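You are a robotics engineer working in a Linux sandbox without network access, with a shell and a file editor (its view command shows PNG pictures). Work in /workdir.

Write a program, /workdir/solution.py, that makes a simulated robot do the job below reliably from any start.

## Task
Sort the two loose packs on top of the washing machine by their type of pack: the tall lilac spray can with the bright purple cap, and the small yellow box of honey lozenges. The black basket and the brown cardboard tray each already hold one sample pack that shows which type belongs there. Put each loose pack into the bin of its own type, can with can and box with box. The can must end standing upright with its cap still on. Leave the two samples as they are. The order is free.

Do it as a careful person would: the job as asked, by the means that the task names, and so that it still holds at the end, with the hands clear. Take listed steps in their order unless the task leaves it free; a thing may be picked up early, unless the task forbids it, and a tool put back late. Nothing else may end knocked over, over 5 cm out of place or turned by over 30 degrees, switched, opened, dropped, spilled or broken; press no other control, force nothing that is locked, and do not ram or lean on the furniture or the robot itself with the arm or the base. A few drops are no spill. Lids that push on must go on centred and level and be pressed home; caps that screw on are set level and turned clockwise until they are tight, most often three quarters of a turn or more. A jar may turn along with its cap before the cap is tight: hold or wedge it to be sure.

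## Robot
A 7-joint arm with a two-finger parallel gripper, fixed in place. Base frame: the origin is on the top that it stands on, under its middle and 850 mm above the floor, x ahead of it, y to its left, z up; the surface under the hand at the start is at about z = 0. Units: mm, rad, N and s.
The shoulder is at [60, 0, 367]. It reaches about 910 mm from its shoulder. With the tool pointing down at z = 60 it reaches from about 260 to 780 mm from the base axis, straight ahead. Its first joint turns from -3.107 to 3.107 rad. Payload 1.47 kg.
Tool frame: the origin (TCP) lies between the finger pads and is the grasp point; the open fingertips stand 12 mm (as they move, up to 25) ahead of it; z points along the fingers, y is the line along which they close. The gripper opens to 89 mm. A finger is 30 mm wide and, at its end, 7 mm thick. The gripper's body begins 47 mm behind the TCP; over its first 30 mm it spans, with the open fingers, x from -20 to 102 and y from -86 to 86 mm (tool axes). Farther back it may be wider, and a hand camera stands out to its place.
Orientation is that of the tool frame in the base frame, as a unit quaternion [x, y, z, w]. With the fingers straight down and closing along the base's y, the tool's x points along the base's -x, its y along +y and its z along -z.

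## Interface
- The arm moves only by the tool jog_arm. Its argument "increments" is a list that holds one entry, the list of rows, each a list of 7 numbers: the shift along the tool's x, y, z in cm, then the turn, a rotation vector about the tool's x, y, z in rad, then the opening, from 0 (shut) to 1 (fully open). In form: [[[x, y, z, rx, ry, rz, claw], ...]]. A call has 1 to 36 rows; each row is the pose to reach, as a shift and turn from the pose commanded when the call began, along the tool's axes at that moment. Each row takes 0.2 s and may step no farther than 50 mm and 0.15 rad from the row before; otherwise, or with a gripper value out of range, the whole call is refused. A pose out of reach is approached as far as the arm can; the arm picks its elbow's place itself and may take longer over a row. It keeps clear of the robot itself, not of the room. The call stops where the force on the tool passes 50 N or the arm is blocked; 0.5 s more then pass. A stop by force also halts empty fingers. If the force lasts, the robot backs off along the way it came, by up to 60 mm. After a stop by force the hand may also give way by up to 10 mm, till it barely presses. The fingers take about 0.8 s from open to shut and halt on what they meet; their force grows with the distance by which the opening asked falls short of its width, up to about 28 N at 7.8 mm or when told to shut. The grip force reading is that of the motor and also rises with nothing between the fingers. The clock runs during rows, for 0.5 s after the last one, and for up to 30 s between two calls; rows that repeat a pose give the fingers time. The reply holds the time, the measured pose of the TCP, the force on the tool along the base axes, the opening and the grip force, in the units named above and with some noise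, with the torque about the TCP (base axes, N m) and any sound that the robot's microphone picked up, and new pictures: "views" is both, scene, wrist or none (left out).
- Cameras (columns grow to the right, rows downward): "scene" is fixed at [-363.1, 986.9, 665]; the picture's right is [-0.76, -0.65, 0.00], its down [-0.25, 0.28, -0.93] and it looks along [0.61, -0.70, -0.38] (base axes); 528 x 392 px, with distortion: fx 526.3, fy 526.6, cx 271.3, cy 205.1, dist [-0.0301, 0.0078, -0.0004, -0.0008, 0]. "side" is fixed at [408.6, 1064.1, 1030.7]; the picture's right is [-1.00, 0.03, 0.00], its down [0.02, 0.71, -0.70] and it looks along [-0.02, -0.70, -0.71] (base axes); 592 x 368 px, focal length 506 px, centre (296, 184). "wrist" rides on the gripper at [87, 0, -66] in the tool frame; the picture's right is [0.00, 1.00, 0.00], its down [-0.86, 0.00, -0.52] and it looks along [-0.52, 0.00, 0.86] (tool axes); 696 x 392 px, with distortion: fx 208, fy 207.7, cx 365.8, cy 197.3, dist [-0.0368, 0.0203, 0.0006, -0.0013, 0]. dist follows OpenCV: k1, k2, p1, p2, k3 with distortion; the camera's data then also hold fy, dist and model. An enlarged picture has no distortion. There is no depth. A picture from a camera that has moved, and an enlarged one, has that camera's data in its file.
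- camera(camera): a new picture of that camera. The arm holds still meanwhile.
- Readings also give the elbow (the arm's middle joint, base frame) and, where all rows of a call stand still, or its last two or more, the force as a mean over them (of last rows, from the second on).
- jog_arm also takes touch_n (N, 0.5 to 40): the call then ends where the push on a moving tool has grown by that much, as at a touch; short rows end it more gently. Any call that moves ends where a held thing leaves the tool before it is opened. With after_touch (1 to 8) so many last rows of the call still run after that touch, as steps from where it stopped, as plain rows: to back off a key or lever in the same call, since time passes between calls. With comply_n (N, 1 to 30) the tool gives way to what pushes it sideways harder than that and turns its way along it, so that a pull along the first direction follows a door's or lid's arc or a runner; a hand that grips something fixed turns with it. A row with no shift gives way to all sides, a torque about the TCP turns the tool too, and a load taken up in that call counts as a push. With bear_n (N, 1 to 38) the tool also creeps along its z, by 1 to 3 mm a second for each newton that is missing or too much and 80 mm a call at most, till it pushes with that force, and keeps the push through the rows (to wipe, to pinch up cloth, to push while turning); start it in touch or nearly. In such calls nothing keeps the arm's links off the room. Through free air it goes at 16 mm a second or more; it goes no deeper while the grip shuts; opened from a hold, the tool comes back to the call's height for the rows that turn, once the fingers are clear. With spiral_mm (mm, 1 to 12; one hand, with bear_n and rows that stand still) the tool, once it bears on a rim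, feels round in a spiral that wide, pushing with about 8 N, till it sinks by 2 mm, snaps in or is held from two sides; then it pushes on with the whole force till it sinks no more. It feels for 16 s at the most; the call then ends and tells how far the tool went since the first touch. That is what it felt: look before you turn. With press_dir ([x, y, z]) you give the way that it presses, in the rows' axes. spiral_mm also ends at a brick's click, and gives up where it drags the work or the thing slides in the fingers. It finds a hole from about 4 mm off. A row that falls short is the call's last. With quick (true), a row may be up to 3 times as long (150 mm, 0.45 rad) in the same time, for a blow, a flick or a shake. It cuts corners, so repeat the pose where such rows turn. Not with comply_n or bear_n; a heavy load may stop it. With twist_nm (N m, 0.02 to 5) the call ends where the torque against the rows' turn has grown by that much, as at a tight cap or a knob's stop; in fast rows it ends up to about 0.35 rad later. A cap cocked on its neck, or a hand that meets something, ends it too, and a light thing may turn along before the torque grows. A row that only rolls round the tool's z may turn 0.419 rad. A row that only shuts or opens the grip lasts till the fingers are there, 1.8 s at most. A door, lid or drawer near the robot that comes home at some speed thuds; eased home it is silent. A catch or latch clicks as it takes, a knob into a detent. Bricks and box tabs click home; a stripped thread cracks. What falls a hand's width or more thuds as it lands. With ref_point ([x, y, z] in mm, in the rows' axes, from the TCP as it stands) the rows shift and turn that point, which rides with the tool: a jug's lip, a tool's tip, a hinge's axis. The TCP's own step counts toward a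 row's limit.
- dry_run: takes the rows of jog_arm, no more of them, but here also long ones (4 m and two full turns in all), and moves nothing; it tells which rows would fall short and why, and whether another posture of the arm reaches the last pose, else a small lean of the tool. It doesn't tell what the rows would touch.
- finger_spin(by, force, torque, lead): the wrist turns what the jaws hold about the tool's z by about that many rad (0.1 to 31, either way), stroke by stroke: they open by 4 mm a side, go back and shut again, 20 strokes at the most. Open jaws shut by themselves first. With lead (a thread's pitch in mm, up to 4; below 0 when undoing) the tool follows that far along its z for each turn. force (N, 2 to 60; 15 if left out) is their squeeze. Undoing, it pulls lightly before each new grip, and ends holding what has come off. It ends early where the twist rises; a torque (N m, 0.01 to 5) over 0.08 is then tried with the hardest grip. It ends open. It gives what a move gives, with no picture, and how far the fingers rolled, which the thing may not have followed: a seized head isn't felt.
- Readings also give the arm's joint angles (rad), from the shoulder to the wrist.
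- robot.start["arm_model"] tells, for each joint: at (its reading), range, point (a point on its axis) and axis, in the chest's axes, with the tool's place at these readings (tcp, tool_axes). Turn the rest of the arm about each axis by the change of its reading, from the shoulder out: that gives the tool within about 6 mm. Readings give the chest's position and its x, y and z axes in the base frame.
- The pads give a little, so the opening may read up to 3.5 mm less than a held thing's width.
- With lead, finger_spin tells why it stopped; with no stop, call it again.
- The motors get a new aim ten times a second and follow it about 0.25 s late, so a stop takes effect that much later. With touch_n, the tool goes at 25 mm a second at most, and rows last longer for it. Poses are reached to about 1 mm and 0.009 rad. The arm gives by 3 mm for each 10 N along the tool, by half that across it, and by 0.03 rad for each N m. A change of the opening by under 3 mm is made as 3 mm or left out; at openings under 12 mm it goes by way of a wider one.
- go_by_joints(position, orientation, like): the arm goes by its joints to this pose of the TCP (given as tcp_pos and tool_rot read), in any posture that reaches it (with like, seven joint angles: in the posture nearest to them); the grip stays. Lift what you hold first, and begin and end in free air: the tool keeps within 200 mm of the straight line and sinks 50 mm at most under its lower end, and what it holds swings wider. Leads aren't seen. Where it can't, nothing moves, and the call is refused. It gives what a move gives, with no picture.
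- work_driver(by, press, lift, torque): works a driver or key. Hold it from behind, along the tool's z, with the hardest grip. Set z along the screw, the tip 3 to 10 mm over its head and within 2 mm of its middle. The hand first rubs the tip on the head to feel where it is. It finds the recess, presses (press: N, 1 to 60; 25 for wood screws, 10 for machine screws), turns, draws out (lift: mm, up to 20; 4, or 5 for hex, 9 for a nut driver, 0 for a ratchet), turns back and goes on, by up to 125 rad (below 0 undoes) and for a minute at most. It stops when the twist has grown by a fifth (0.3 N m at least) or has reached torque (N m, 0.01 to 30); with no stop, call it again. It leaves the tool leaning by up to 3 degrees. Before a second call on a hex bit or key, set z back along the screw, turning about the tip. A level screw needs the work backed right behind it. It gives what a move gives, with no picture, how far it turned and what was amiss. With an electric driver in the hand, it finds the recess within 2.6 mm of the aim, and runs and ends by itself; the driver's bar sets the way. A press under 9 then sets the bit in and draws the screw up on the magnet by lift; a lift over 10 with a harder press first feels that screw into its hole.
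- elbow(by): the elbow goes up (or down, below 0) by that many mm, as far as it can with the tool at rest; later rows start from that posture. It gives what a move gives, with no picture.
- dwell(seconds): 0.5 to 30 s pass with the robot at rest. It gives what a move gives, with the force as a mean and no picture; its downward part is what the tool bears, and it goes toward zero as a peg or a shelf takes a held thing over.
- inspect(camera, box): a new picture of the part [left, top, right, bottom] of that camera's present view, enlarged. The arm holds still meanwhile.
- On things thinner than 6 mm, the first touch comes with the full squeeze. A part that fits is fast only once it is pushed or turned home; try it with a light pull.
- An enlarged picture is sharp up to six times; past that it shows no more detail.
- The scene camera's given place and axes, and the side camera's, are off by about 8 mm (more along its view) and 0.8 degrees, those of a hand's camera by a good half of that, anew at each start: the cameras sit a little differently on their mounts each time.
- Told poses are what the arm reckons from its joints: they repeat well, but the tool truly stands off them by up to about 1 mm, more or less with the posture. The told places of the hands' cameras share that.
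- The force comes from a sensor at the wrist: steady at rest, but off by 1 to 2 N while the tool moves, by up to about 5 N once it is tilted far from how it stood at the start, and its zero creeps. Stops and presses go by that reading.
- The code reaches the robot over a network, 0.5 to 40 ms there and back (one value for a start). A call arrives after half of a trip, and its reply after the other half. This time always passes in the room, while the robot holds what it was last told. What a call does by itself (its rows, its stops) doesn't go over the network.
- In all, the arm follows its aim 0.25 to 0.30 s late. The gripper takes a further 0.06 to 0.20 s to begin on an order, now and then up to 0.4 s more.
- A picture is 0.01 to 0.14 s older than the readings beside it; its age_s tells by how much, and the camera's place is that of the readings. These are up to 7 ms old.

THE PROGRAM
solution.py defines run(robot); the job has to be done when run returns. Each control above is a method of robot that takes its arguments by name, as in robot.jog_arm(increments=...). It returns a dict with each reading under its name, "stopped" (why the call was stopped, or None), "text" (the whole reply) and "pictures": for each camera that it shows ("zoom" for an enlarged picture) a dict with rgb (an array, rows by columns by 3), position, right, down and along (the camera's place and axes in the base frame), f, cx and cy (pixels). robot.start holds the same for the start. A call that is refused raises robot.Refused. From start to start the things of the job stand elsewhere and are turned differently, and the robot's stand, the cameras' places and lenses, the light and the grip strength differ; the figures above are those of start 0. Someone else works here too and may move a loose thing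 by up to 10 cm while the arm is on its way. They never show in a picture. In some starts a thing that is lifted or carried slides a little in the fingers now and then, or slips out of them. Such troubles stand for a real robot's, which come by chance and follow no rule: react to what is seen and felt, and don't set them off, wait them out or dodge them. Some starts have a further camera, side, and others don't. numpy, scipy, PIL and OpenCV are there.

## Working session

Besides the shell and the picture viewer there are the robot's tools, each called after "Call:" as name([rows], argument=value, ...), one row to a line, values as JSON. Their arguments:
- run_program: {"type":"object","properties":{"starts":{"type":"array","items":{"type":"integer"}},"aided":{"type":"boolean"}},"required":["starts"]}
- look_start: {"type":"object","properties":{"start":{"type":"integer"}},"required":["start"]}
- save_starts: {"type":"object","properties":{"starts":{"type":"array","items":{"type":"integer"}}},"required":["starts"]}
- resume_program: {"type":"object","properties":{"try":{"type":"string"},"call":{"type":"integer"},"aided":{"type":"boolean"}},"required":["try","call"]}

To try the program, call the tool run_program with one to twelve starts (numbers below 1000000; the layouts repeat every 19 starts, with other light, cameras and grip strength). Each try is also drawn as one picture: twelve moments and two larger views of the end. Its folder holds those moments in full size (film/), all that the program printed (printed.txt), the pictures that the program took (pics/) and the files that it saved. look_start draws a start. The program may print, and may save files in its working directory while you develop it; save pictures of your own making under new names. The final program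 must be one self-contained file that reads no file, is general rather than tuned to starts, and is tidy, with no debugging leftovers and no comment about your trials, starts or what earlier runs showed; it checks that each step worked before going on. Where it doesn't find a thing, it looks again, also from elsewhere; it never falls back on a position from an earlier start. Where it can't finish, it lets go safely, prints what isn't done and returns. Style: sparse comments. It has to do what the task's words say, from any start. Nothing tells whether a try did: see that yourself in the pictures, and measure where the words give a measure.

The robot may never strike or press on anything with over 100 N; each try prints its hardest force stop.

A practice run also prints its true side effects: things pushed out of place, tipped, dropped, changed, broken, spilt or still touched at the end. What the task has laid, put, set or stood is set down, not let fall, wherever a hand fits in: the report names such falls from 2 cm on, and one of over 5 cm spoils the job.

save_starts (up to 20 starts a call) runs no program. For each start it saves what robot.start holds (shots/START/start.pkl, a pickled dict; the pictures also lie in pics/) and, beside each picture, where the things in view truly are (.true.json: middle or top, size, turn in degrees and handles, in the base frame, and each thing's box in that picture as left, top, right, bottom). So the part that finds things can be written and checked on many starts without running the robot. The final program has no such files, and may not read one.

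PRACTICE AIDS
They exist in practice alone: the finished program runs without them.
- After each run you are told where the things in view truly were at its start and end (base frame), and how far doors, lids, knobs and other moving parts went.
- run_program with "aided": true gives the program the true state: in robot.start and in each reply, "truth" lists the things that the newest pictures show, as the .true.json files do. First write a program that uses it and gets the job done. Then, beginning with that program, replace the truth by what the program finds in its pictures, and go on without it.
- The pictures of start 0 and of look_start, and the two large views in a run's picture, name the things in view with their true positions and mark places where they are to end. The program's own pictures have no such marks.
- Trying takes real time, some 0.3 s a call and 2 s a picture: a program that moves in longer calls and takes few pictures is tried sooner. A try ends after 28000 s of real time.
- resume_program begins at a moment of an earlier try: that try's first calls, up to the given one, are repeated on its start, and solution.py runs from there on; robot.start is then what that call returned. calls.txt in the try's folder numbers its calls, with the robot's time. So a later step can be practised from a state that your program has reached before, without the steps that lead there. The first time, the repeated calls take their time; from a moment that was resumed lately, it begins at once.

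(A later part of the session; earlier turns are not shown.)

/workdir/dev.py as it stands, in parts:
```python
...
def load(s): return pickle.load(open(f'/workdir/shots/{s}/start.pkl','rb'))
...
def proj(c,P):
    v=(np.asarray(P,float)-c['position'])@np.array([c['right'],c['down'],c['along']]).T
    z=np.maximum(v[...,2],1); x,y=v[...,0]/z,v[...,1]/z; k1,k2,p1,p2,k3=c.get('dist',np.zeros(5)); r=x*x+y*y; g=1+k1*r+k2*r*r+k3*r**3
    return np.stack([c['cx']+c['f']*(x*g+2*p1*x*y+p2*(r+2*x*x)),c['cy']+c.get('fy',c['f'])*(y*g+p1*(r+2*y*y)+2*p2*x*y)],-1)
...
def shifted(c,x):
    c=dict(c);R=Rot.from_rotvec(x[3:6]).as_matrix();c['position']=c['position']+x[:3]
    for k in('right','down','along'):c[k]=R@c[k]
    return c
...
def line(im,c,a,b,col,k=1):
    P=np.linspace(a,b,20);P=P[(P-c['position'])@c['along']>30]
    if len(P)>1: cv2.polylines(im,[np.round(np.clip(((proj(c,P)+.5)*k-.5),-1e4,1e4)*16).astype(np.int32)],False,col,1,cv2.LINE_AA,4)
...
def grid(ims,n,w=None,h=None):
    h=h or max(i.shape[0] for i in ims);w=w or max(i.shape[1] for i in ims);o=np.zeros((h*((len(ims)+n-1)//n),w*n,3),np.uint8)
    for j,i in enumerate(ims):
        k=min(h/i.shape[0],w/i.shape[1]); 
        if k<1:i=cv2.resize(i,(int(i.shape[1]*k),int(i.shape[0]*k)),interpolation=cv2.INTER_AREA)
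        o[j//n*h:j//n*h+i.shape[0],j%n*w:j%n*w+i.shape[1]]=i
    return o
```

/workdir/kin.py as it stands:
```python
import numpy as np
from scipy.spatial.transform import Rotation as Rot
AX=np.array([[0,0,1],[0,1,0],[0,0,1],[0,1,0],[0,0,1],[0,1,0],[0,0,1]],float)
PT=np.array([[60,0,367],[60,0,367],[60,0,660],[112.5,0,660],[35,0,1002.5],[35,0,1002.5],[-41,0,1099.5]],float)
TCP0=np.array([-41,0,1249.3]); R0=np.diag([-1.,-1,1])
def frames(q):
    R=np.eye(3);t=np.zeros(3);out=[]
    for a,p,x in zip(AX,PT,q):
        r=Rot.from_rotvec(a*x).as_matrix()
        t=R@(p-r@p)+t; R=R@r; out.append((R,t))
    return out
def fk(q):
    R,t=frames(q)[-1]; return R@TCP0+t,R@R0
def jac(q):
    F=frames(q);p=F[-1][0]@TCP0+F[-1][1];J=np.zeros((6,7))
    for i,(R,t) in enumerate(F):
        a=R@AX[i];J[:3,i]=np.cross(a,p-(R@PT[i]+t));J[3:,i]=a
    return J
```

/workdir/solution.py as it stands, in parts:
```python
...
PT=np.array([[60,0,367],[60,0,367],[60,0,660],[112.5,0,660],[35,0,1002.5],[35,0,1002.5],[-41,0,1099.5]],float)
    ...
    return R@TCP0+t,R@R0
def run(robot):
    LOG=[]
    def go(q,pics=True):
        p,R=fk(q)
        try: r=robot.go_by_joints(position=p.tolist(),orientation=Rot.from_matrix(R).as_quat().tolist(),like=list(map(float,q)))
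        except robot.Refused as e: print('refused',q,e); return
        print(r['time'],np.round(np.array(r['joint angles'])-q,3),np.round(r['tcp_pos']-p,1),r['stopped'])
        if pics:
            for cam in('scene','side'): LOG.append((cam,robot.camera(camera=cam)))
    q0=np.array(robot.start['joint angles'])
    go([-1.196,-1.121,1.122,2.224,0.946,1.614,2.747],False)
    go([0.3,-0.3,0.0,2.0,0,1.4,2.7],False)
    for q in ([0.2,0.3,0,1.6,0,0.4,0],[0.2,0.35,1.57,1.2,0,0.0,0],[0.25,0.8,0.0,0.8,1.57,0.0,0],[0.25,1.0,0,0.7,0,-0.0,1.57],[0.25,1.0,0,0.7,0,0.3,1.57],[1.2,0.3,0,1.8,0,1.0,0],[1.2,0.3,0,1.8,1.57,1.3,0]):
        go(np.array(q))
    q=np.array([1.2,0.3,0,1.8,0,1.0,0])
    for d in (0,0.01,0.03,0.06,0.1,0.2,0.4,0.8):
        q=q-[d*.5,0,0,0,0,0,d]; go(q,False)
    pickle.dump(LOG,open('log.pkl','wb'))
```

Call:
run_program(starts=[1])

```text
start 1: the program ran to its end; ended at 32 s after 31 calls; force stops 0; side effects: none; picture: runs/004_start1/film.png
truly, at the start (base frame, mm): lozenge box middle [266.0, 70.0, 35.0], turned 179.0 degrees; black basket top [360.0, -111.0, 3.0], turned 180.0 degrees; air freshener can middle [550.0, 95.0, 106.0], turned -137.0 degrees; bulb tray top [660.0, -91.0, 3.0], turned 180.0 degrees; air freshener can cap middle [550.0, 95.0, 220.0], turned -137.0 degrees; toiletry basket middle [360.0, -111.0, 59.0], turned 180.0 degrees; face mask box middle [310.0, -136.0, 49.0], turned 180.0 degrees; disinfectant can cap middle [760.0, -91.0, 179.0], turned 180.0 degrees; wool wash bottle middle [467.0, -284.0, 623.0], turned -179.0 degrees; stain powder tub middle [354.0, -302.0, 586.0], turned 179.0 degrees; bulb tray middle [660.0, -91.0, 18.0], turned 180.0 degrees; disinfectant can middle [760.0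, -91.0, 87.0], turned 180.0 degrees; washer cold valve middle [450.0, -404.0, 170.0], turned to 90.0 degrees (shut 0.0, open 90.0); fabric softener bottle middle [582.0, -287.0, 653.0], turned -178.0 degrees; washer hot valve middle [590.0, -404.0, 170.0], turned to 90.0 degrees (shut 0.0, open 90.0); stain powder tub cap middle [354.0, -302.0, 637.0], turned 179.0 degrees
truly, at the end (base frame, mm): lozenge box middle [266.0, 70.0, 35.0], turned 179.0 degrees; black basket top [360.0, -111.0, 3.0], turned 180.0 degrees; air freshener can middle [550.0, 95.0, 106.0], turned -137.0 degrees; bulb tray top [660.0, -91.0, 3.0], turned 180.0 degrees; air freshener can cap middle [550.0, 95.0, 220.0], turned -137.0 degrees; washing machine program dial middle [525.0, 174.0, -73.0], turned to 0.0 degrees (shut 0.0, open 315.0); disinfectant can cap middle [760.0, -91.0, 179.0], turned 180.0 degrees; washing machine soap drawer middle [706.0, 83.0, -80.0], slid to 0.0 (shut 0.0, open 200.0); disinfectant can middle [760.0, -91.0, 87.0], turned 180.0 degrees; bulb tray middle [660.0, -91.0, 18.0], turned 180.0 degrees; washing machine power button middle [370.0, 166.0, -89.0], slid to -0.0 (shut 0.0, open 2.0)
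truly, parts that move: washer cold valve turns from 0 (shut) to 90 (open) degrees: 90 at the start, 90 to 90 on the way, 90 at the end; washer hot valve turns from 0 (shut) to 90 (open) degrees: 90 at the start, 90 to 90 on the way, 90 at the end; washing machine program dial turns from 0 (shut) to 315 (open) degrees: 0 at the start, 0 to 0 on the way, 0 at the end; washing machine power button slides from 0 (shut) to 2 (open) mm: -0 at the start, -0 to -0 on the way, -0 at the end; washing machine start button slides from 0 (shut) to 2 (open) mm: -0 at the start, -0 to -0 on the way, -0 at the end; washing machine soap drawer slides from 0 (shut) to 200 (open) mm: 0 at the start, 0 to 0 on the way, 0 at the end
1.3 [ 0.023  0.039  0.005  0.005 -0.023 -0.033  0.019] [ 0.   0.1 -0.3] None
4.3 [-0.01   0.002  0.009 -0.002  0.003  0.001 -0.005] [-0.1  0.5 -0.1] None
8.1 [-0.005  0.     0.005  0.    -0.003 -0.002 -0.002] [-0.1  0.  -0.3] None
10.6 [-0.005 -0.01  -0.001  0.001  0.045  0.002 -0.035] [ 0.3 -0.5  0.2] None
13.2 [-0.021 -0.001  0.045 -0.001 -0.025 -0.01  -0.009] [-0.  -0.5  0.2] None
15.7 [ 0.012  0.004 -0.026 -0.002  0.042 -0.003 -0.022] [ 0.4 -0.2 -0.9] None
16.9 [ 0.014 -0.002 -0.03   0.005  0.051 -0.005 -0.027] [-0.   0.2 -0.6] None
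19.6 [-0.027  0.     0.033 -0.001 -0.014  0.002  0.007] [-1.   0.2 -0.4] None
22.2 [-0.076  0.     0.089 -0.001 -0.02  -0.022  0.   ] [-0.1  0.2  0.6] None
24.8 [ 0.013  0.002 -0.014 -0.004  0.003  0.004  0.   ] [ 0.6 -0.4  0.1] None
25.6 [ 0.013  0.004 -0.014 -0.006  0.003  0.004 -0.002] [ 0.   0.6 -0.4] None
26.4 [ 0.016  0.002 -0.016 -0.002  0.005  0.004 -0.002] [-0.3  0.  -0.2] None
27.2 [ 0.016  0.002 -0.019 -0.002  0.01   0.004 -0.006] [-0.5  0.1 -0.5] None
28.1 [ 0.021  0.002 -0.026 -0.002  0.012  0.002 -0.009] [ 0.8 -0.2 -0.4] None
29.1 [ 0.033 -0.002 -0.037  0.003  0.014 -0.003 -0.012] [-0.5  0.1 -0.6] None
30.3 [ 0.008  0.    -0.01   0.001  0.005  0.    -0.001] [ 0.   0.  -0.3] None
31.9 [ 0.003 -0.002 -0.005  0.003  0.    -0.003 -0.004] [ 0.2 -0.9  0. ] None
```

```bash
cd /workdir; cat > sph.py <<'E'
import numpy as np
# link, from, to, radius (zero posture, base frame); link 7 in tool frame
CAPS=[(1,(60,0,300),(60,10,367),50),
(2,(60,-60,367),(60,-60,430),45),(2,(60,-50,440),(60,0,560),48),
(3,(60,0,560),(112,-15,660),46),
(4,(112,60,660),(70,55,740),40),(4,(60,40,750),(35,0,830),42),
(5,(35,0,830),(35,-10,900),42),(5,(35,-30,930),(35,-50,1002),34),
(6,(35,10,1002),(-41,0,1020),42),(6,(-41,0,1020),(-41,0,1080),40)]
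E
cat > ov2.py <<'E'
from dev import *
import sph,sys
def drawarm(im,c,q,k):
    F=frames(q);cols=[0,(0,0,255),(0,200,0),(255,0,0),(0,200,255),(255,0,255),(255,200,0),(0,0,255)]
    for l,a,b,r in sph.CAPS:
        R,t=F[l-1]; m=np.zeros(im.shape[:2],np.uint8)
        for p in np.linspace(a,b,10):
            if l==7: tp,tR=fk(q); P=tR@p+tp
            else: P=R@p+t
            z=(P-c['position'])@c['along']; u=(proj(c,P)+.5)*k-.5
            cv2.circle(m,(int(u[0]),int(u[1])),int(r*c['f']*k/z),255,-1)
        cv2.drawContours(im,cv2.findContours(m,cv2.RETR_EXTERNAL,cv2.CHAIN_APPROX_NONE)[0],-1,cols[l],1)
if __name__=='__main__':
  ims=[]
  for a in sys.argv[1:]:
    s,cam=a.split(':')
    if s[0]=='L':
        L=[r for t,r in pickle.load(open('runs/004_start1/log.pkl','rb')) if t==cam]; r=L[int(s[1:])]
    else: r=load(int(s))
    c=r['pictures'][cam];k=1.5
    im=cv2.resize(c['rgb'][:,:,::-1],None,fx=k,fy=k,interpolation=cv2.INTER_CUBIC); drawarm(im,c,r['joint angles'],k); ims.append(im)
  cv2.imwrite('m1.png',grid(ims,2))
E
python3 ov2.py L3:side L4:side L3:scene 4:scene 17:side 0:side
```

```text
Traceback (most recent call last):
  File "/workdir/ov2.py", line 21, in <module>
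    im=cv2.resize(c['rgb'][:,:,::-1],None,fx=k,fy=k,interpolation=cv2.INTER_CUBIC); drawarm(im,c,r['joint angles'],k); ims.append(im)
                                                                                                 ~^^^^^^^^^^^^^^^^
KeyError: 'joint angles'
```

View /workdir/m1.png

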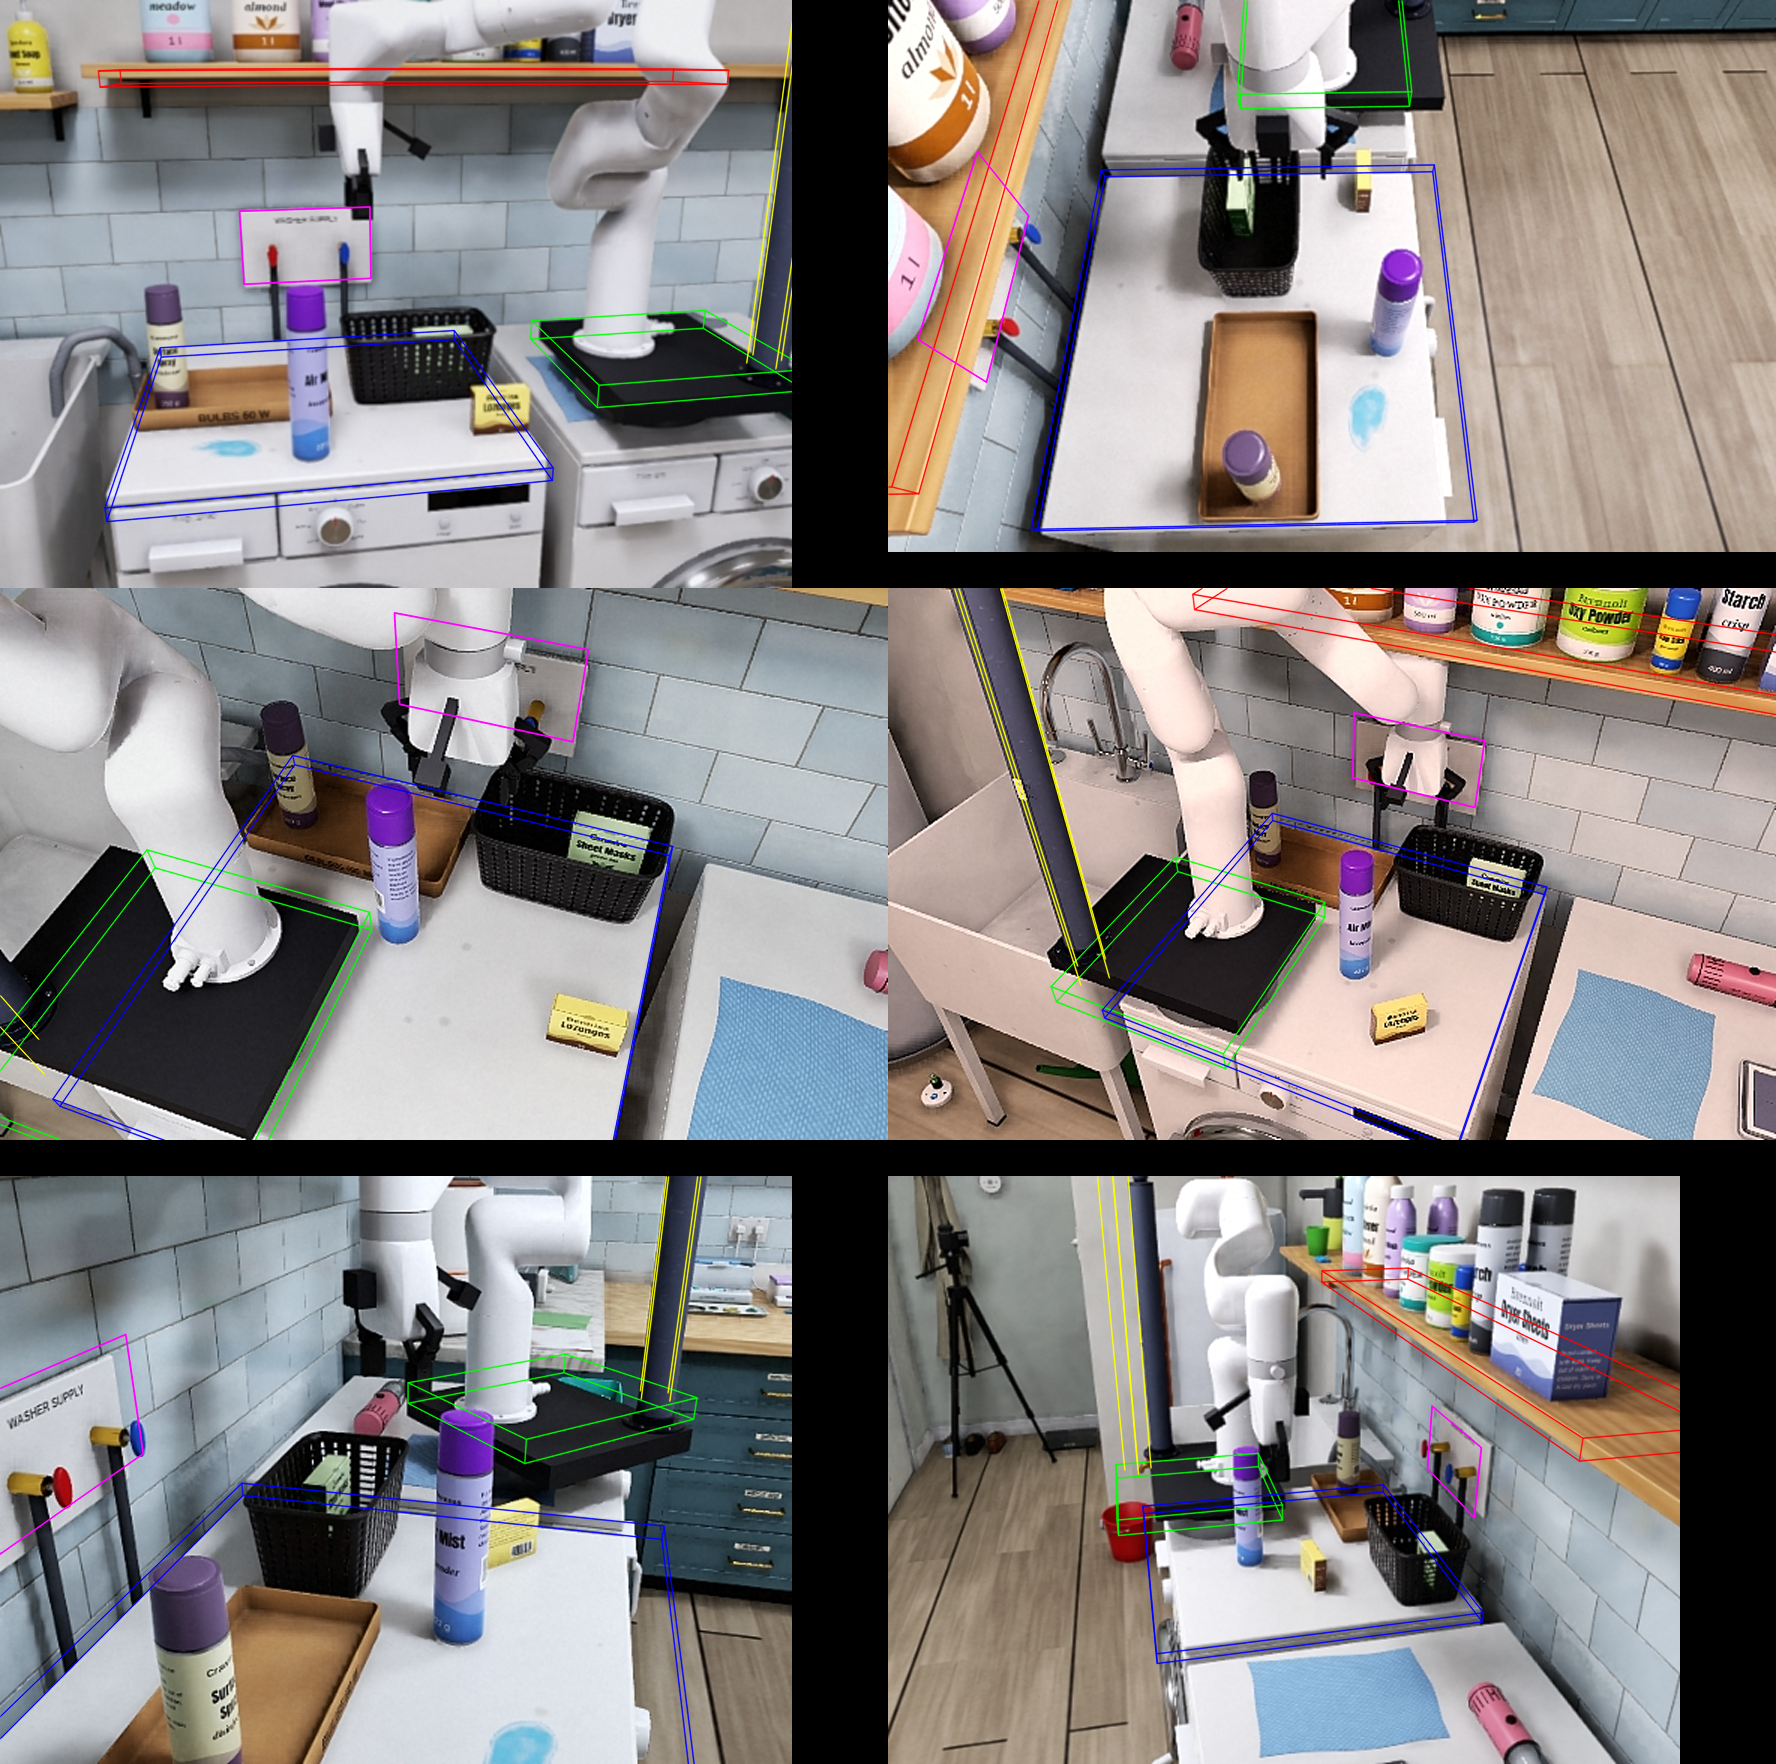

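```bash
cd /workdir; python3 - <<'E'
import pickle,numpy as np
Q=np.array([[0.2,0.3,0,1.6,0,0.4,0],[0.2,0.35,1.57,1.2,0,0.0,0],[0.25,0.8,0.0,0.8,1.57,0.0,0],[0.25,1.0,0,0.7,0,-0.0,1.57],[0.25,1.0,0,0.7,0,0.3,1.57],[1.2,0.3,0,1.8,0,1.0,0],[1.2,0.3,0,1.8,1.57,1.3,0]])
D=[np.array(l.split('[')[1].split(']')[0].split(),float) for l in open('runs/004_start1/printed.txt')][2:9]
L=pickle.load(open('runs/004_start1/log.pkl','rb')); print(L[0][1].keys())
for i,(t,r) in enumerate(L): r['joint angles']=Q[i//2]+D[i//2]
pickle.dump(L,open('runs/004_start1/log.pkl','wb'))
E
python3 ov2.py L3:scene L4:side L5:scene 4:scene 17:side 0:side && python3 -c "
import cv2; i=cv2.imread('/workdir/m1.png'); cv2.imwrite('/workdir/m1.png',cv2.resize(i,None,fx=.85,fy=.85,interpolation=cv2.INTER_AREA))"
```

```text
dict_keys(['stopped', 'text', 'taken', 'pictures'])
```

View /workdir/m1.png

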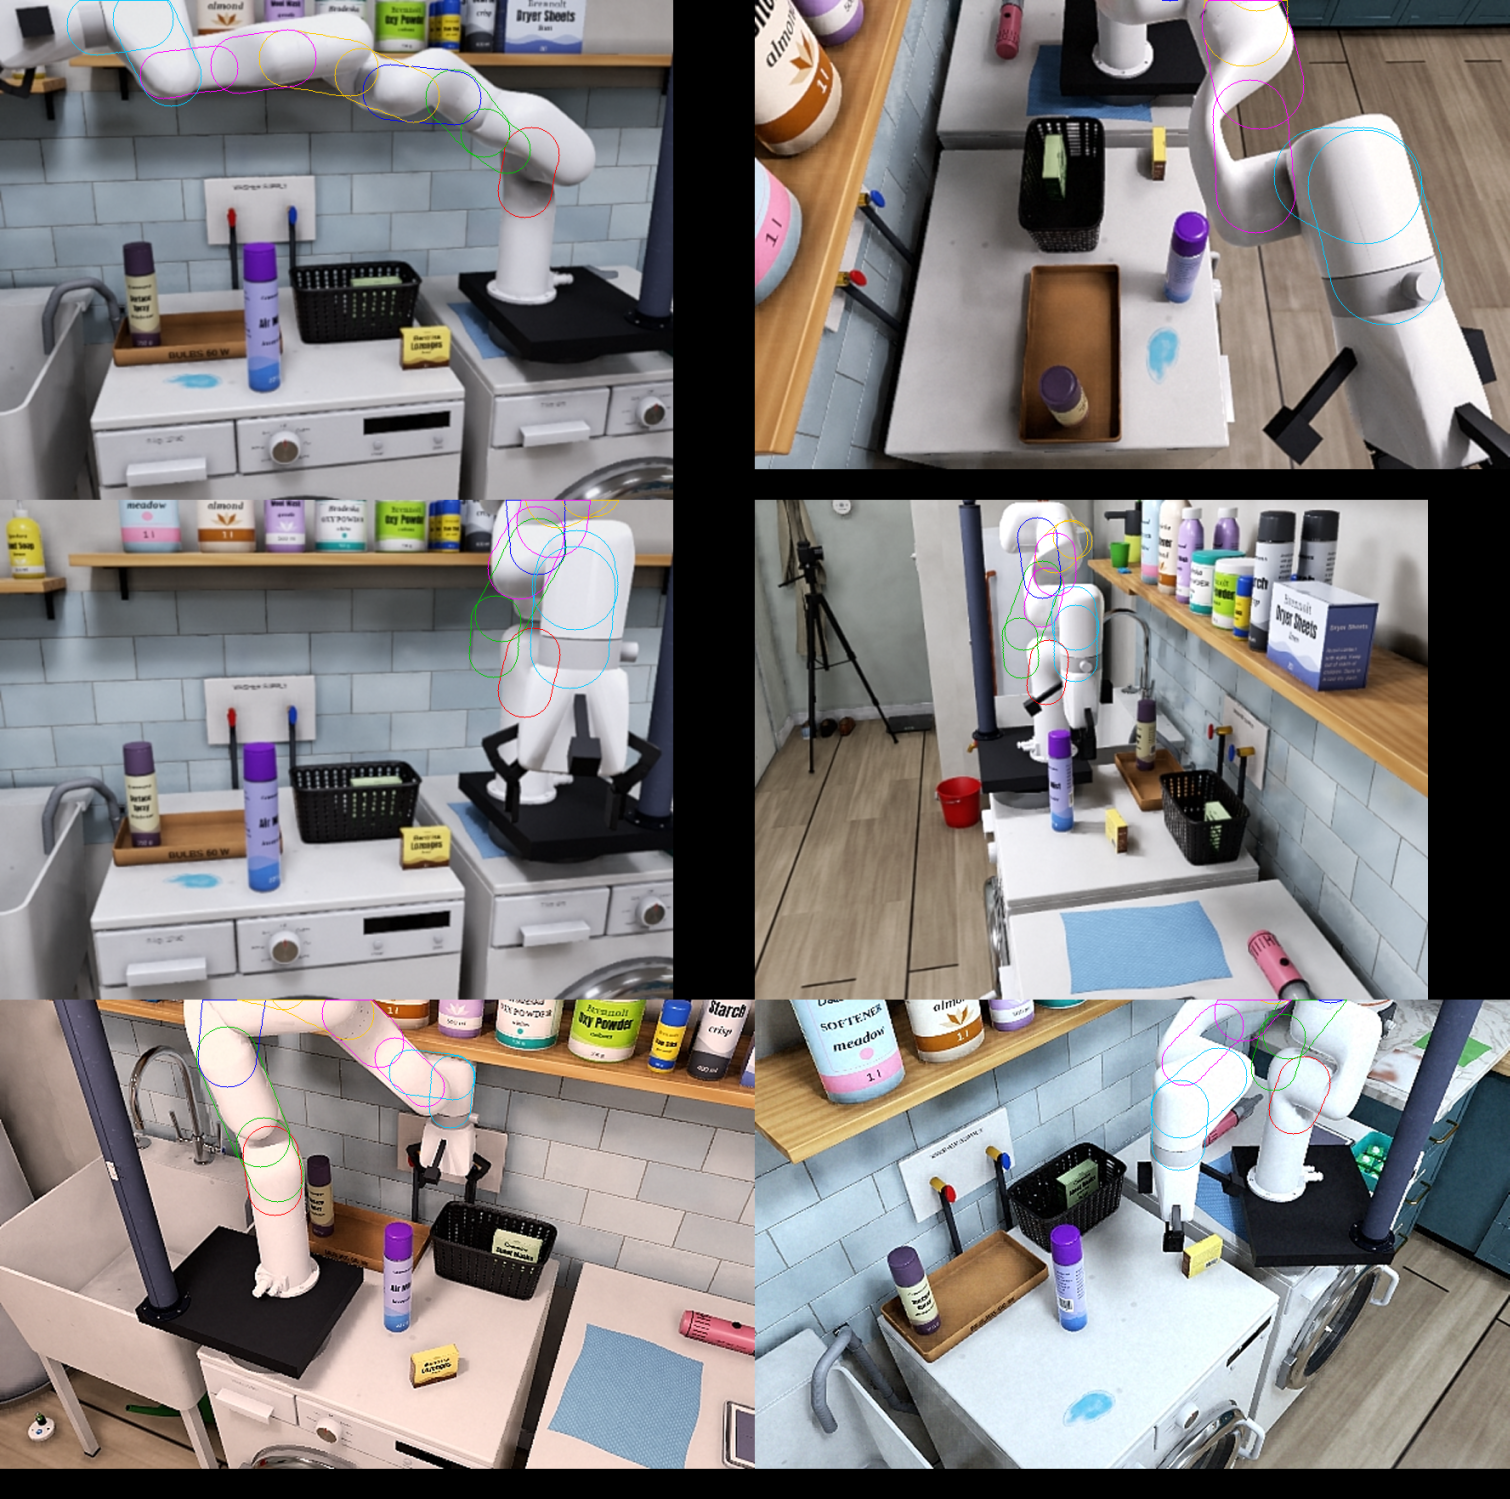

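```bash
cd /workdir; python3 - <<'E'
from dev import *
rng=np.random.default_rng(1)
c=load(1)['pictures']['scene']
def skel(q):
    F=frames(q);P=[np.array([60,0,367.]),F[2][0]@PT[2]+F[2][1],F[3][0]@PT[3]+F[3][1],F[4][0]@PT[4]+F[4][1],F[6][0]@PT[6]+F[6][1],fk(q)[0]]
    return np.vstack([np.linspace(a,b,5) for a,b in zip(P,P[1:])])
def ok(q):
    P=skel(q)
    return (P[:,1]>-70).all() and ((P[5:,2]>390)|((P[5:,1]>340)&(P[5:,2]>150))).all() and (np.hypot(P[5:,0]+105,P[5:,1]-160)>190).all() and (np.hypot(P[15:,0]-60,P[15:,1])>260).all() and (P[:,1]<720).all() and (P[:,0]<700).all() and q[3]<2.5
q=np.array([0.3,-0.3,0.0,2.0,0,1.4,2.7]);Q=[]
lo=np.array([-2.8,-1.9,-2.9,.3,-2.9,-1.3,-2.9]);hi=np.array([2.8,1.9,2.9,2.5,2.9,2.2,2.9])
print(ok(q))
it=0
while len(Q)<70:
    it+=1
    n=np.clip(q+rng.normal(0,.8,7),lo,hi);P=skel(n)
    if not ok(n):continue
    u=proj(c,P);vis=((u>15)&(u<[510,380])).all(1).mean()
    if vis<(.85 if len(Q)>2 else 0) and rng.random()>.002: continue
    S=np.linspace(q,n,15)
    if not all(ok(x) for x in S[2:]): continue
    T=np.array([fk(x)[0] for x in S])
    if np.linalg.norm(T-np.linspace(T[0],T[-1],15),axis=1).max()>120 or T[:,2].min()<min(T[0,2],T[-1,2])-30: continue
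    Q.append(n.round(3).tolist());q=n
print(it,np.std(Q,0))
s=open('solution.py').read()
s=s[:s.index('def run')]+'Q='+repr(Q)+'''
def run(robot):
    LOG=[]
    for i,q in enumerate([[-1.196,-1.121,1.122,2.224,0.946,1.614,2.747],[0.3,-0.3,0.0,2.0,0,1.4,2.7]]+Q):
        p,R=fk(q)
        try: r=robot.go_by_joints(position=p.tolist(),orientation=Rot.from_matrix(R).as_quat().tolist(),like=list(map(float,q)))
        except robot.Refused as e: print('refused',q,e); continue
        print(r['time'],np.round(np.array(r['joint angles'])-q,3),r['stopped'])
        r['pictures']={cam:robot.camera(camera=cam)['pictures'][cam] for cam in('scene','side')}; LOG.append(r)
    pickle.dump(LOG,open('log.pkl','wb'))
'''
open('solution.py','w').write(s)
E
```

```text
True
2690 [0.314 0.256 0.87  0.404 1.81  1.399 1.439]
```

Call:
run_program(starts=[1])

```text
start 1: the program ran to its end; ended at 138 s after 200 calls; force stops 0; side effects: none; picture: runs/005_start1/film.png
truly, at the start (base frame, mm): lozenge box middle [266.0, 70.0, 35.0], turned 179.0 degrees; black basket top [360.0, -111.0, 3.0], turned 180.0 degrees; air freshener can middle [550.0, 95.0, 106.0], turned -137.0 degrees; bulb tray top [660.0, -91.0, 3.0], turned 180.0 degrees; air freshener can cap middle [550.0, 95.0, 220.0], turned -137.0 degrees; toiletry basket middle [360.0, -111.0, 59.0], turned 180.0 degrees; face mask box middle [310.0, -136.0, 49.0], turned 180.0 degrees; disinfectant can cap middle [760.0, -91.0, 179.0], turned 180.0 degrees; wool wash bottle middle [467.0, -284.0, 623.0], turned -179.0 degrees; stain powder tub middle [354.0, -302.0, 586.0], turned 179.0 degrees; bulb tray middle [660.0, -91.0, 18.0], turned 180.0 degrees; disinfectant can middle [760.0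, -91.0, 87.0], turned 180.0 degrees; washer cold valve middle [450.0, -404.0, 170.0], turned to 90.0 degrees (shut 0.0, open 90.0); fabric softener bottle middle [582.0, -287.0, 653.0], turned -178.0 degrees; washer hot valve middle [590.0, -404.0, 170.0], turned to 90.0 degrees (shut 0.0, open 90.0); stain powder tub cap middle [354.0, -302.0, 637.0], turned 179.0 degrees
truly, at the end (base frame, mm): lozenge box middle [266.0, 70.0, 35.0], turned 179.0 degrees; black basket top [360.0, -111.0, 3.0], turned 180.0 degrees; air freshener can middle [550.0, 95.0, 106.0], turned -137.0 degrees; bulb tray top [660.0, -91.0, 3.0], turned 180.0 degrees; air freshener can cap middle [550.0, 95.0, 220.0], turned -137.0 degrees
truly, parts that move: washer cold valve turns from 0 (shut) to 90 (open) degrees: 90 at the start, 90 to 90 on the way, 90 at the end; washer hot valve turns from 0 (shut) to 90 (open) degrees: 90 at the start, 90 to 90 on the way, 90 at the end; washing machine program dial turns from 0 (shut) to 315 (open) degrees: 0 at the start, 0 to 0 on the way, 0 at the end; washing machine power button slides from 0 (shut) to 2 (open) mm: -0 at the start, -0 to -0 on the way, -0 at the end; washing machine start button slides from 0 (shut) to 2 (open) mm: -0 at the start, -0 to -0 on the way, -0 at the end; tumble dryer water tank slides from 0 (shut) to 200 (open) mm: 0 at the start, 0 to 0 on the way, 0 at the end
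0.438  0.48  -0.071  0.075 -0.46 ] None
59.0 [ 0.007  0.008 -0.015 -0.027 -0.031 -0.01   0.05 ] None
61.5 [-0.004  0.001  0.035 -0.009 -0.038  0.008  0.008] None
64.1 [ 0.007  0.003 -0.013 -0.002  0.013 -0.007 -0.001] None
65.6 [ 0.    -0.004  0.     0.009  0.005  0.005 -0.007] None
66.8 [-0.001 -0.001  0.    -0.002  0.     0.     0.   ] None
68.7 [ 0.003  0.    -0.015  0.003  0.017  0.001 -0.002] None
70.3 [-0.004 -0.004  0.002 -0.002  0.001  0.    -0.004] None
72.5 [-0.029 -0.002  0.062 -0.05  -0.056 -0.004  0.029] None
75.3 [-0.008 -0.001  0.013  0.001 -0.007  0.007  0.   ] None
76.7 [ 0.     0.005  0.    -0.016 -0.017 -0.003  0.02 ] None
78.2 [-0.007  0.     0.011  0.006 -0.004  0.003 -0.004] None
79.8 [-0.012  0.001  0.014 -0.001 -0.004  0.003 -0.008] None
81.4 [-0.007 -0.007  0.027  0.002 -0.019  0.008 -0.011] None
83.7 [ 0.007  0.002 -0.01   0.002  0.006 -0.001  0.004] None
89.0 [-0.807  0.097  1.158  0.363  2.75   2.035  2.638] None
94.2 [ 0.014  0.004 -0.028 -0.006  0.027  0.008  0.   ] None
96.6 [ 0.008 -0.007 -0.017  0.001  0.012  0.01   0.001] None
98.3 [-0.033 -0.029  0.02   0.09  -0.04   0.004  0.057] None
101.5 [-0.024 -0.005  0.05   0.002 -0.03  -0.022  0.001] None
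103.6 [-0.012  0.003  0.015 -0.002 -0.01   0.001 -0.002] None
105.2 [-0.038 -0.015  0.067 -0.003 -0.037 -0.016 -0.022] None
106.5 [-0.026 -0.038  0.078 -0.006 -0.06  -0.037 -0.025] None
108.1 [ 0.01  -0.035  0.125  0.036 -0.128 -0.037 -0.023] None
109.7 [-0.001 -0.05   0.081 -0.016 -0.105 -0.032 -0.032] None
112.2 [-0.13  -0.149  0.465 -0.041 -0.505 -0.097 -0.153] None
115.2 [ 0.01  -0.045  0.252  0.042 -0.282  0.    -0.058] None
116.7 [ 0.058 -0.081  0.231  0.157 -0.241  0.046 -0.071] None
118.7 [ 0.024 -0.052  0.401  0.004 -0.434 -0.033 -0.065] None
120.2 [ 0.009 -0.044  0.326 -0.002 -0.354 -0.024 -0.057] None
122.0 [ 0.018 -0.046  0.059 -0.003 -0.099 -0.015 -0.044] None
refused [0.636, 1.091, -0.638, 0.92, 2.9, 2.2, -2.9] it found no way there; nothing moved
refused [0.801, 0.834, 0.086, 1.336, 2.499, 1.164, -2.9] it found no way there; nothing moved
124.6 [-0.047 -0.023  0.073 -0.002 -0.048 -0.039 -0.009] None
126.5 [-0.027 -0.004  0.076 -0.013 -0.068 -0.024 -0.004] None
128.2 [ 0.012 -0.062 -0.012  0.107 -0.02  -0.003 -0.053] None
131.3 [-0.041 -0.03   0.081  0.002 -0.046 -0.018  0.039] None
133.3 [-0.031 -0.02   0.111 -0.021 -0.08  -0.006  0.037] None
135.6 [ 0.021 -0.039  0.338  0.005 -0.344 -0.06  -0.012] None
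137.9 [ 0.05  -0.004  0.345  0.019 -0.376 -0.055 -0.035] None
```

```bash
cd /workdir; cat > gb.py <<'E'
from dev import *
src=open('runs/005_start1/solution.py').read(); Q=[[-1.196,-1.121,1.122,2.224,0.946,1.614,2.747],[0.3,-0.3,0.0,2.0,0,1.4,2.7]]+eval(src.split('Q=')[1].split('\n')[0])
prev=np.array(load(1)['joint angles']);t0=0
for q,l in zip(Q,open('runs/005_start1/printed.txt')):
    q=np.array(q)
    if l.startswith('refused'): print('REF',prev,q,l.split(']')[1][:30].strip()); continue
    d=np.array(l.split('[')[1].split(']')[0].split(),float);t=float(l.split()[0])
    if np.abs(d).max()>.15 or t-t0>1.0+1.2*np.abs(q-prev).max(): print('%.1f %.2f'%(t-t0,np.abs(q-prev).max()),q,d)
    prev=q+d;t0=t
E
python3 gb.py
```

```text
2.8 1.04 [0.576 0.357 0.264 0.957 0.724 1.757 2.27 ] [-0.033  0.001  0.048  0.005 -0.019 -0.01   0.006]
2.6 0.83 [ 1.155  1.023 -0.708  0.717  0.196  2.2    0.658] [-0.01  -0.007  0.034 -0.003 -0.025 -0.001  0.01 ]
3.6 1.54 [ 1.183  1.19  -0.88   0.479  0.281  1.449  0.326] [-0.026  0.009  0.042 -0.043 -0.033  0.015  0.013]
2.6 1.00 [ 0.653  1.115  0.264  0.3    0.805  1.583 -0.015] [-0.056 -0.096  0.136  0.194 -0.105 -0.08  -0.036]
1.5 0.64 [ 0.615  1.318 -0.243  0.3    1.327  1.573 -0.182] [-0.027  0.007  0.213 -0.014 -0.206 -0.034  0.014]
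2.6 0.88 [ 0.713  0.804 -0.484  0.959  2.021  1.328  0.193] [-0.036 -0.012  0.079 -0.003 -0.051 -0.026 -0.013]
REF [ 0.677  0.792 -0.405  0.956  1.97   1.302  0.18 ] [ 0.785  1.14  -0.355  0.424  2.07   0.989 -0.07 ] it found no way there; nothin
REF [ 0.719  1.096 -0.3    0.429  1.604  1.88   0.141] [0.73  1.37  0.904 0.3   1.533 2.072 0.666] it found no way there; nothin
REF [ 0.719  1.096 -0.3    0.429  1.604  1.88   0.141] [ 0.776  1.469  1.679  0.3    0.885  2.14  -0.508] it found no way there; nothin
REF [ 0.719  1.096 -0.3    0.429  1.604  1.88   0.141] [ 0.373  1.296  0.372  0.3    1.397  2.022 -0.259] it found no way there; nothin
REF [ 0.719  1.096 -0.3    0.429  1.604  1.88   0.141] [0.421 1.159 0.931 0.957 1.72  2.2   1.174] it found no way there; nothin
REF [ 0.719  1.096 -0.3    0.429  1.604  1.88   0.141] [0.201 0.955 0.799 1.261 1.372 1.577 0.802] it found no way there; nothin
2.8 0.95 [0.331 1.123 0.645 1.03  0.869 2.2   0.117] [-0.006 -0.006  0.006  0.012 -0.005 -0.01  -0.005]
2.6 0.91 [ 0.712  1.249 -0.697  0.3   -2.383 -0.781 -1.289] [ 0.002 -0.012  0.027  0.019 -0.022  0.008 -0.011]
2.0 0.81 [ 0.926  1.248 -0.691  0.3   -1.29  -0.724 -1.444] [ 0.004 -0.227  0.438  0.48  -0.071  0.075 -0.46 ]
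2.0 0.29 [ 0.918  1.051 -0.371  1.074 -1.65  -0.489 -1.89 ] [ 0.007  0.008 -0.015 -0.027 -0.031 -0.01   0.05 ]
2.5 0.77 [ 0.802  1.268 -0.508  0.3   -1.561 -1.273 -2.202] [-0.004  0.001  0.035 -0.009 -0.038  0.008  0.008]
2.8 0.99 [ 1.111  0.856 -0.149  1.219 -1.709 -0.782 -2.625] [-0.008 -0.001  0.013  0.001 -0.007  0.007  0.   ]
2.3 0.53 [ 1.175  0.886 -0.774  1.387 -0.702 -1.27  -2.9  ] [ 0.007  0.002 -0.01   0.002  0.006 -0.001  0.004]
5.3 0.94 [ 0.975  1.055  0.154  1.339 -0.584 -1.3   -2.519] [-0.807  0.097  1.158  0.363  2.75   2.035  2.638]
5.2 2.72 [ 0.908  1.155 -0.014  0.908  1.341 -1.3   -2.604] [ 0.014  0.004 -0.028 -0.006  0.027  0.008  0.   ]
2.4 0.81 [ 0.587  0.86   0.766  1.303  1.639 -1.3   -2.092] [ 0.008 -0.007 -0.017  0.001  0.012  0.01   0.001]
3.2 1.44 [ 1.035  0.827 -0.228  1.045  1.643  0.375 -2.448] [-0.024 -0.005  0.05   0.002 -0.03  -0.022  0.001]
2.5 0.50 [ 1.079  1.196 -1.217  0.826  2.9    2.2   -2.9  ] [-0.13  -0.149  0.465 -0.041 -0.505 -0.097 -0.153]
3.0 1.24 [ 0.707  1.272 -1.357  0.3    2.9    2.187 -1.81 ] [ 0.01  -0.045  0.252  0.042 -0.282  0.    -0.058]
1.5 0.66 [ 0.797  1.411 -1.242  0.3    2.84   1.528 -1.516] [ 0.058 -0.081  0.231  0.157 -0.241  0.046 -0.071]
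2.0 1.10 [ 0.615  1.44  -2.11   0.3    2.9    2.108 -2.204] [ 0.024 -0.052  0.401  0.004 -0.434 -0.033 -0.065]
1.5 0.63 [ 0.759  1.461 -1.925  0.3    2.9    2.2   -2.9  ] [ 0.009 -0.044  0.326 -0.002 -0.354 -0.024 -0.057]
REF [ 1.103  1.417 -1.922  1.147  2.801  2.185 -2.944] [ 0.636  1.091 -0.638  0.92   2.9    2.2   -2.9  ] it found no way there; nothin
REF [ 1.103  1.417 -1.922  1.147  2.801  2.185 -2.944] [ 0.801  0.834  0.086  1.336  2.499  1.164 -2.9  ] it found no way there; nothin
2.3 1.37 [ 1.246  1.437 -2.13   0.3    1.815  2.2   -0.979] [ 0.021 -0.039  0.338  0.005 -0.344 -0.06  -0.012]
2.3 1.38 [ 1.163  1.385 -2.9    0.3    2.193  2.2    0.388] [ 0.05  -0.004  0.345  0.019 -0.376 -0.055 -0.035]
```

```bash
cd /workdir; cat > carve.py <<'E'
from dev import *
from scipy.optimize import minimize
from scipy.ndimage import map_coordinates,distance_transform_edt as edt
L=pickle.load(open('runs/005_start1/log.pkl','rb'))
cams={};M={}
for cam in('scene','side'):
    I=np.array([cv2.GaussianBlur(r['pictures'][cam]['rgb'],(0,0),.7) for r in L])
    if cam=='scene':
        # arm pixels: whitish or black and unlike the least-white background
        f=I.astype(np.float32); sat=f.max(-1)-f.min(-1)
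        bg=np.median(f,0); 
    else: f=I.astype(np.float32); bg=np.median(f,0)
    ms=[]
    for x in f:
        g=np.median(x[::4,::4]/(bg[::4,::4]+1),axis=(0,1)); x=x/g
        ch=lambda a:a/(a.sum(-1,keepdims=True)+30)
        white=(x.max(-1)-x.min(-1)<0.09*x.max(-1))&(x[...,2]<x[...,0]*1.04+2)&(x.max(-1)>70)
        bgwhite=(bg.max(-1)-bg.min(-1)<0.09*bg.max(-1))&(bg[...,2]<bg[...,0]*1.04+2)
        m=white|(x.max(-1)<60)
        ms.append(cv2.morphologyEx(m.astype(np.uint8),cv2.MORPH_CLOSE,np.ones((3,3))))
    M[cam]=np.array(ms);cams[cam]=L[0]['pictures'][cam]
cv2.imwrite('m2.png',grid([np.dstack([M['scene'][i]*255]*3) for i in (5,20,40)]+[L[i]['pictures']['scene']['rgb'][:,:,::-1] for i in (5,20,40)],3))
pickle.dump((M,cams,[np.array(r['joint angles']) for r in L]),open('carve.pkl','wb'))
E
python3 carve.py
```

```text
(no output)
```

View /workdir/m2.png

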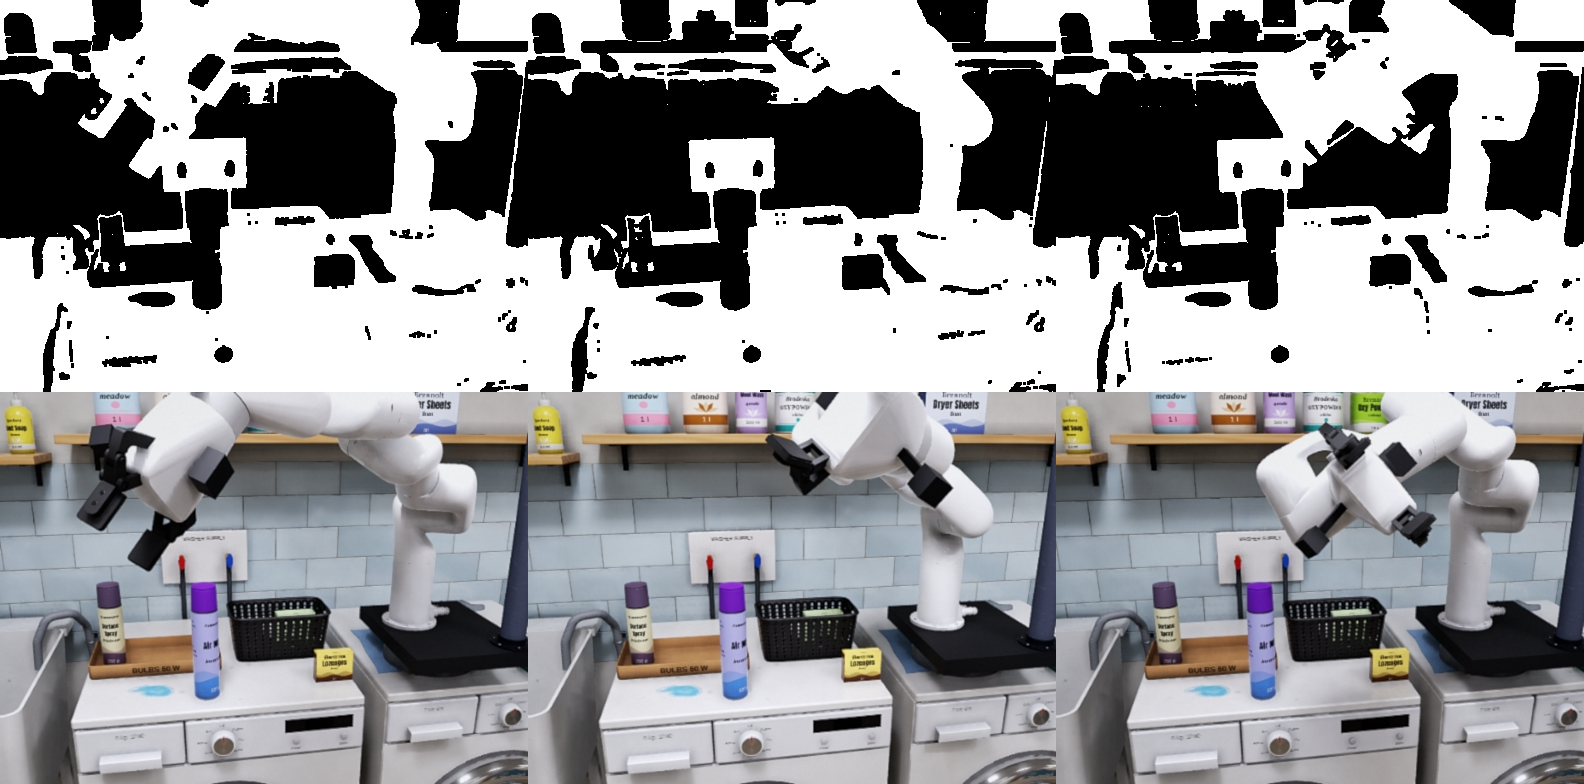

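```bash
cd /workdir; cat > carve2.py <<'E'
from dev import *
from scipy.optimize import minimize
from scipy.ndimage import map_coordinates,distance_transform_edt as edt
M,cams,Q=pickle.load(open('carve.pkl','rb'))
F=[frames(q) for q in Q]
def toolfr(q): p,R=fk(q); return R,p
for f,q in zip(F,Q): f[6]=toolfr(q)
# known parts: spheres
known=[(6,(0,0,-165),37),(6,(0,0,-130),34),(6,(0,0,-200),38),(6,(92,0,-74),12),(6,(0,50,4),5),(6,(0,-50,4),5),(6,(0,78,-62),6),(6,(0,-78,-62),6),(0,(60,0,200),45),(0,(60,0,140),45),(0,(60,0,260),45),(2,(60,0,560),42),(4,(35,0,830),38)]
for cam in cams:
    SD=np.array([edt(m)-edt(1-m) for m in M[cam]],np.float32)
    P=np.array([[f[l][0]@p+f[l][1] for l,p,r in known] for f in F]);r=np.array([k[2] for k in known])
    def res(x):
        c=shifted(cams[cam],x);u=proj(c,P);z=(P-c['position'])@c['along']
        ok=((u>2)&(u<np.array(M[cam].shape[:0:-1])-3)).all(-1)&(z>100)
        d=map_coordinates(SD,[np.arange(len(F))[:,None]+0*u[...,0],u[...,1],u[...,0]],order=1)*z/c['f']
        return np.r_[(np.maximum(r-d,0)*ok).ravel()/2,x[:3]/8,x[3:]/.014]
    o=least_squares(res,np.zeros(6),loss='soft_l1',x_scale=[1,1,1,.001,.001,.001],diff_step=None,jac='3-point');print(cam,o.x[:3],np.degrees(o.x[3:]),o.cost);cams[cam]=shifted(cams[cam],o.x)
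cen=[(60,0,330),(60,0,440),(90,0,620),(70,0,730),(35,0,920),(0,0,1030),(0,0,-90)]
g=np.arange(-140,141,5.);G=np.stack(np.meshgrid(g,g,g,indexing='ij'),-1).reshape(-1,3)
ims=[];V=[]
import sph
for l in range(7):
    X=G+cen[l];bad=np.zeros(len(X))
    for cam,c in cams.items():
        for f,m in zip(F,M[cam]):
            i=np.flatnonzero(bad<2);P=X[i]@f[l][0].T+f[l][1];u=np.round(proj(c,P)).astype(int);ok=((u>=0)&(u<m.shape[::-1])).all(1)&((P-c['position'])@c['along']>100)
            bad[i[ok]]+=1-m[u[ok,1],u[ok,0]]
    v=(bad<2).reshape(len(g),len(g),len(g));V.append(v)
pickle.dump((cen,g,V),open('vox.pkl','wb'))
E
cat > carve3.py <<'E'
from dev import *
import sph
cen,g,V=pickle.load(open('vox.pkl','rb'));ims=[]
for ax,name in((1,'x'),(0,'y')):
  for l,v in enumerate(V):
    t=v.sum(ax).T[::-1];im=cv2.cvtColor(cv2.resize(np.where(t>0,np.clip(70+t*5,0,255),0).astype(np.uint8),None,fx=5,fy=5,interpolation=0),8)
    h=1-ax;px=lambda p:(int(p[h]-cen[l][h]+142),int(142-(p[2]-cen[l][2])))
    for k in range(-200,1300,50):
        a=px((k,k,k));cv2.line(im,(a[0],0),(a[0],300),(90,50,0),1);cv2.line(im,(0,a[1]),(300,a[1]),(90,50,0),1);cv2.putText(im,str(k),(a[0],280),0,.35,(0,255,255));cv2.putText(im,str(k),(0,a[1]),0,.35,(0,255,255))
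    for k,a,b,r in sph.CAPS:
        if k==l+1:
            for p in np.linspace(a,b,3): cv2.circle(im,px(p),int(r),(0,0,255),1)
    cv2.putText(im,f'{l+1}{name}',(240,15),0,.5,(0,255,0));ims.append(im)
cv2.imwrite('m2.png',grid(ims,7))
E
time python3 carve2.py; python3 carve3.py
```

```text
scene [-3.02  10.381  5.648] [0.839 0.381 0.866] 1454.7275267058335
side [11.098 13.211 21.461] [-0.537 -0.382  1.279] 125.15842093869406
real	0m4.928s
user	0m6.119s
sys	0m0.551s
```

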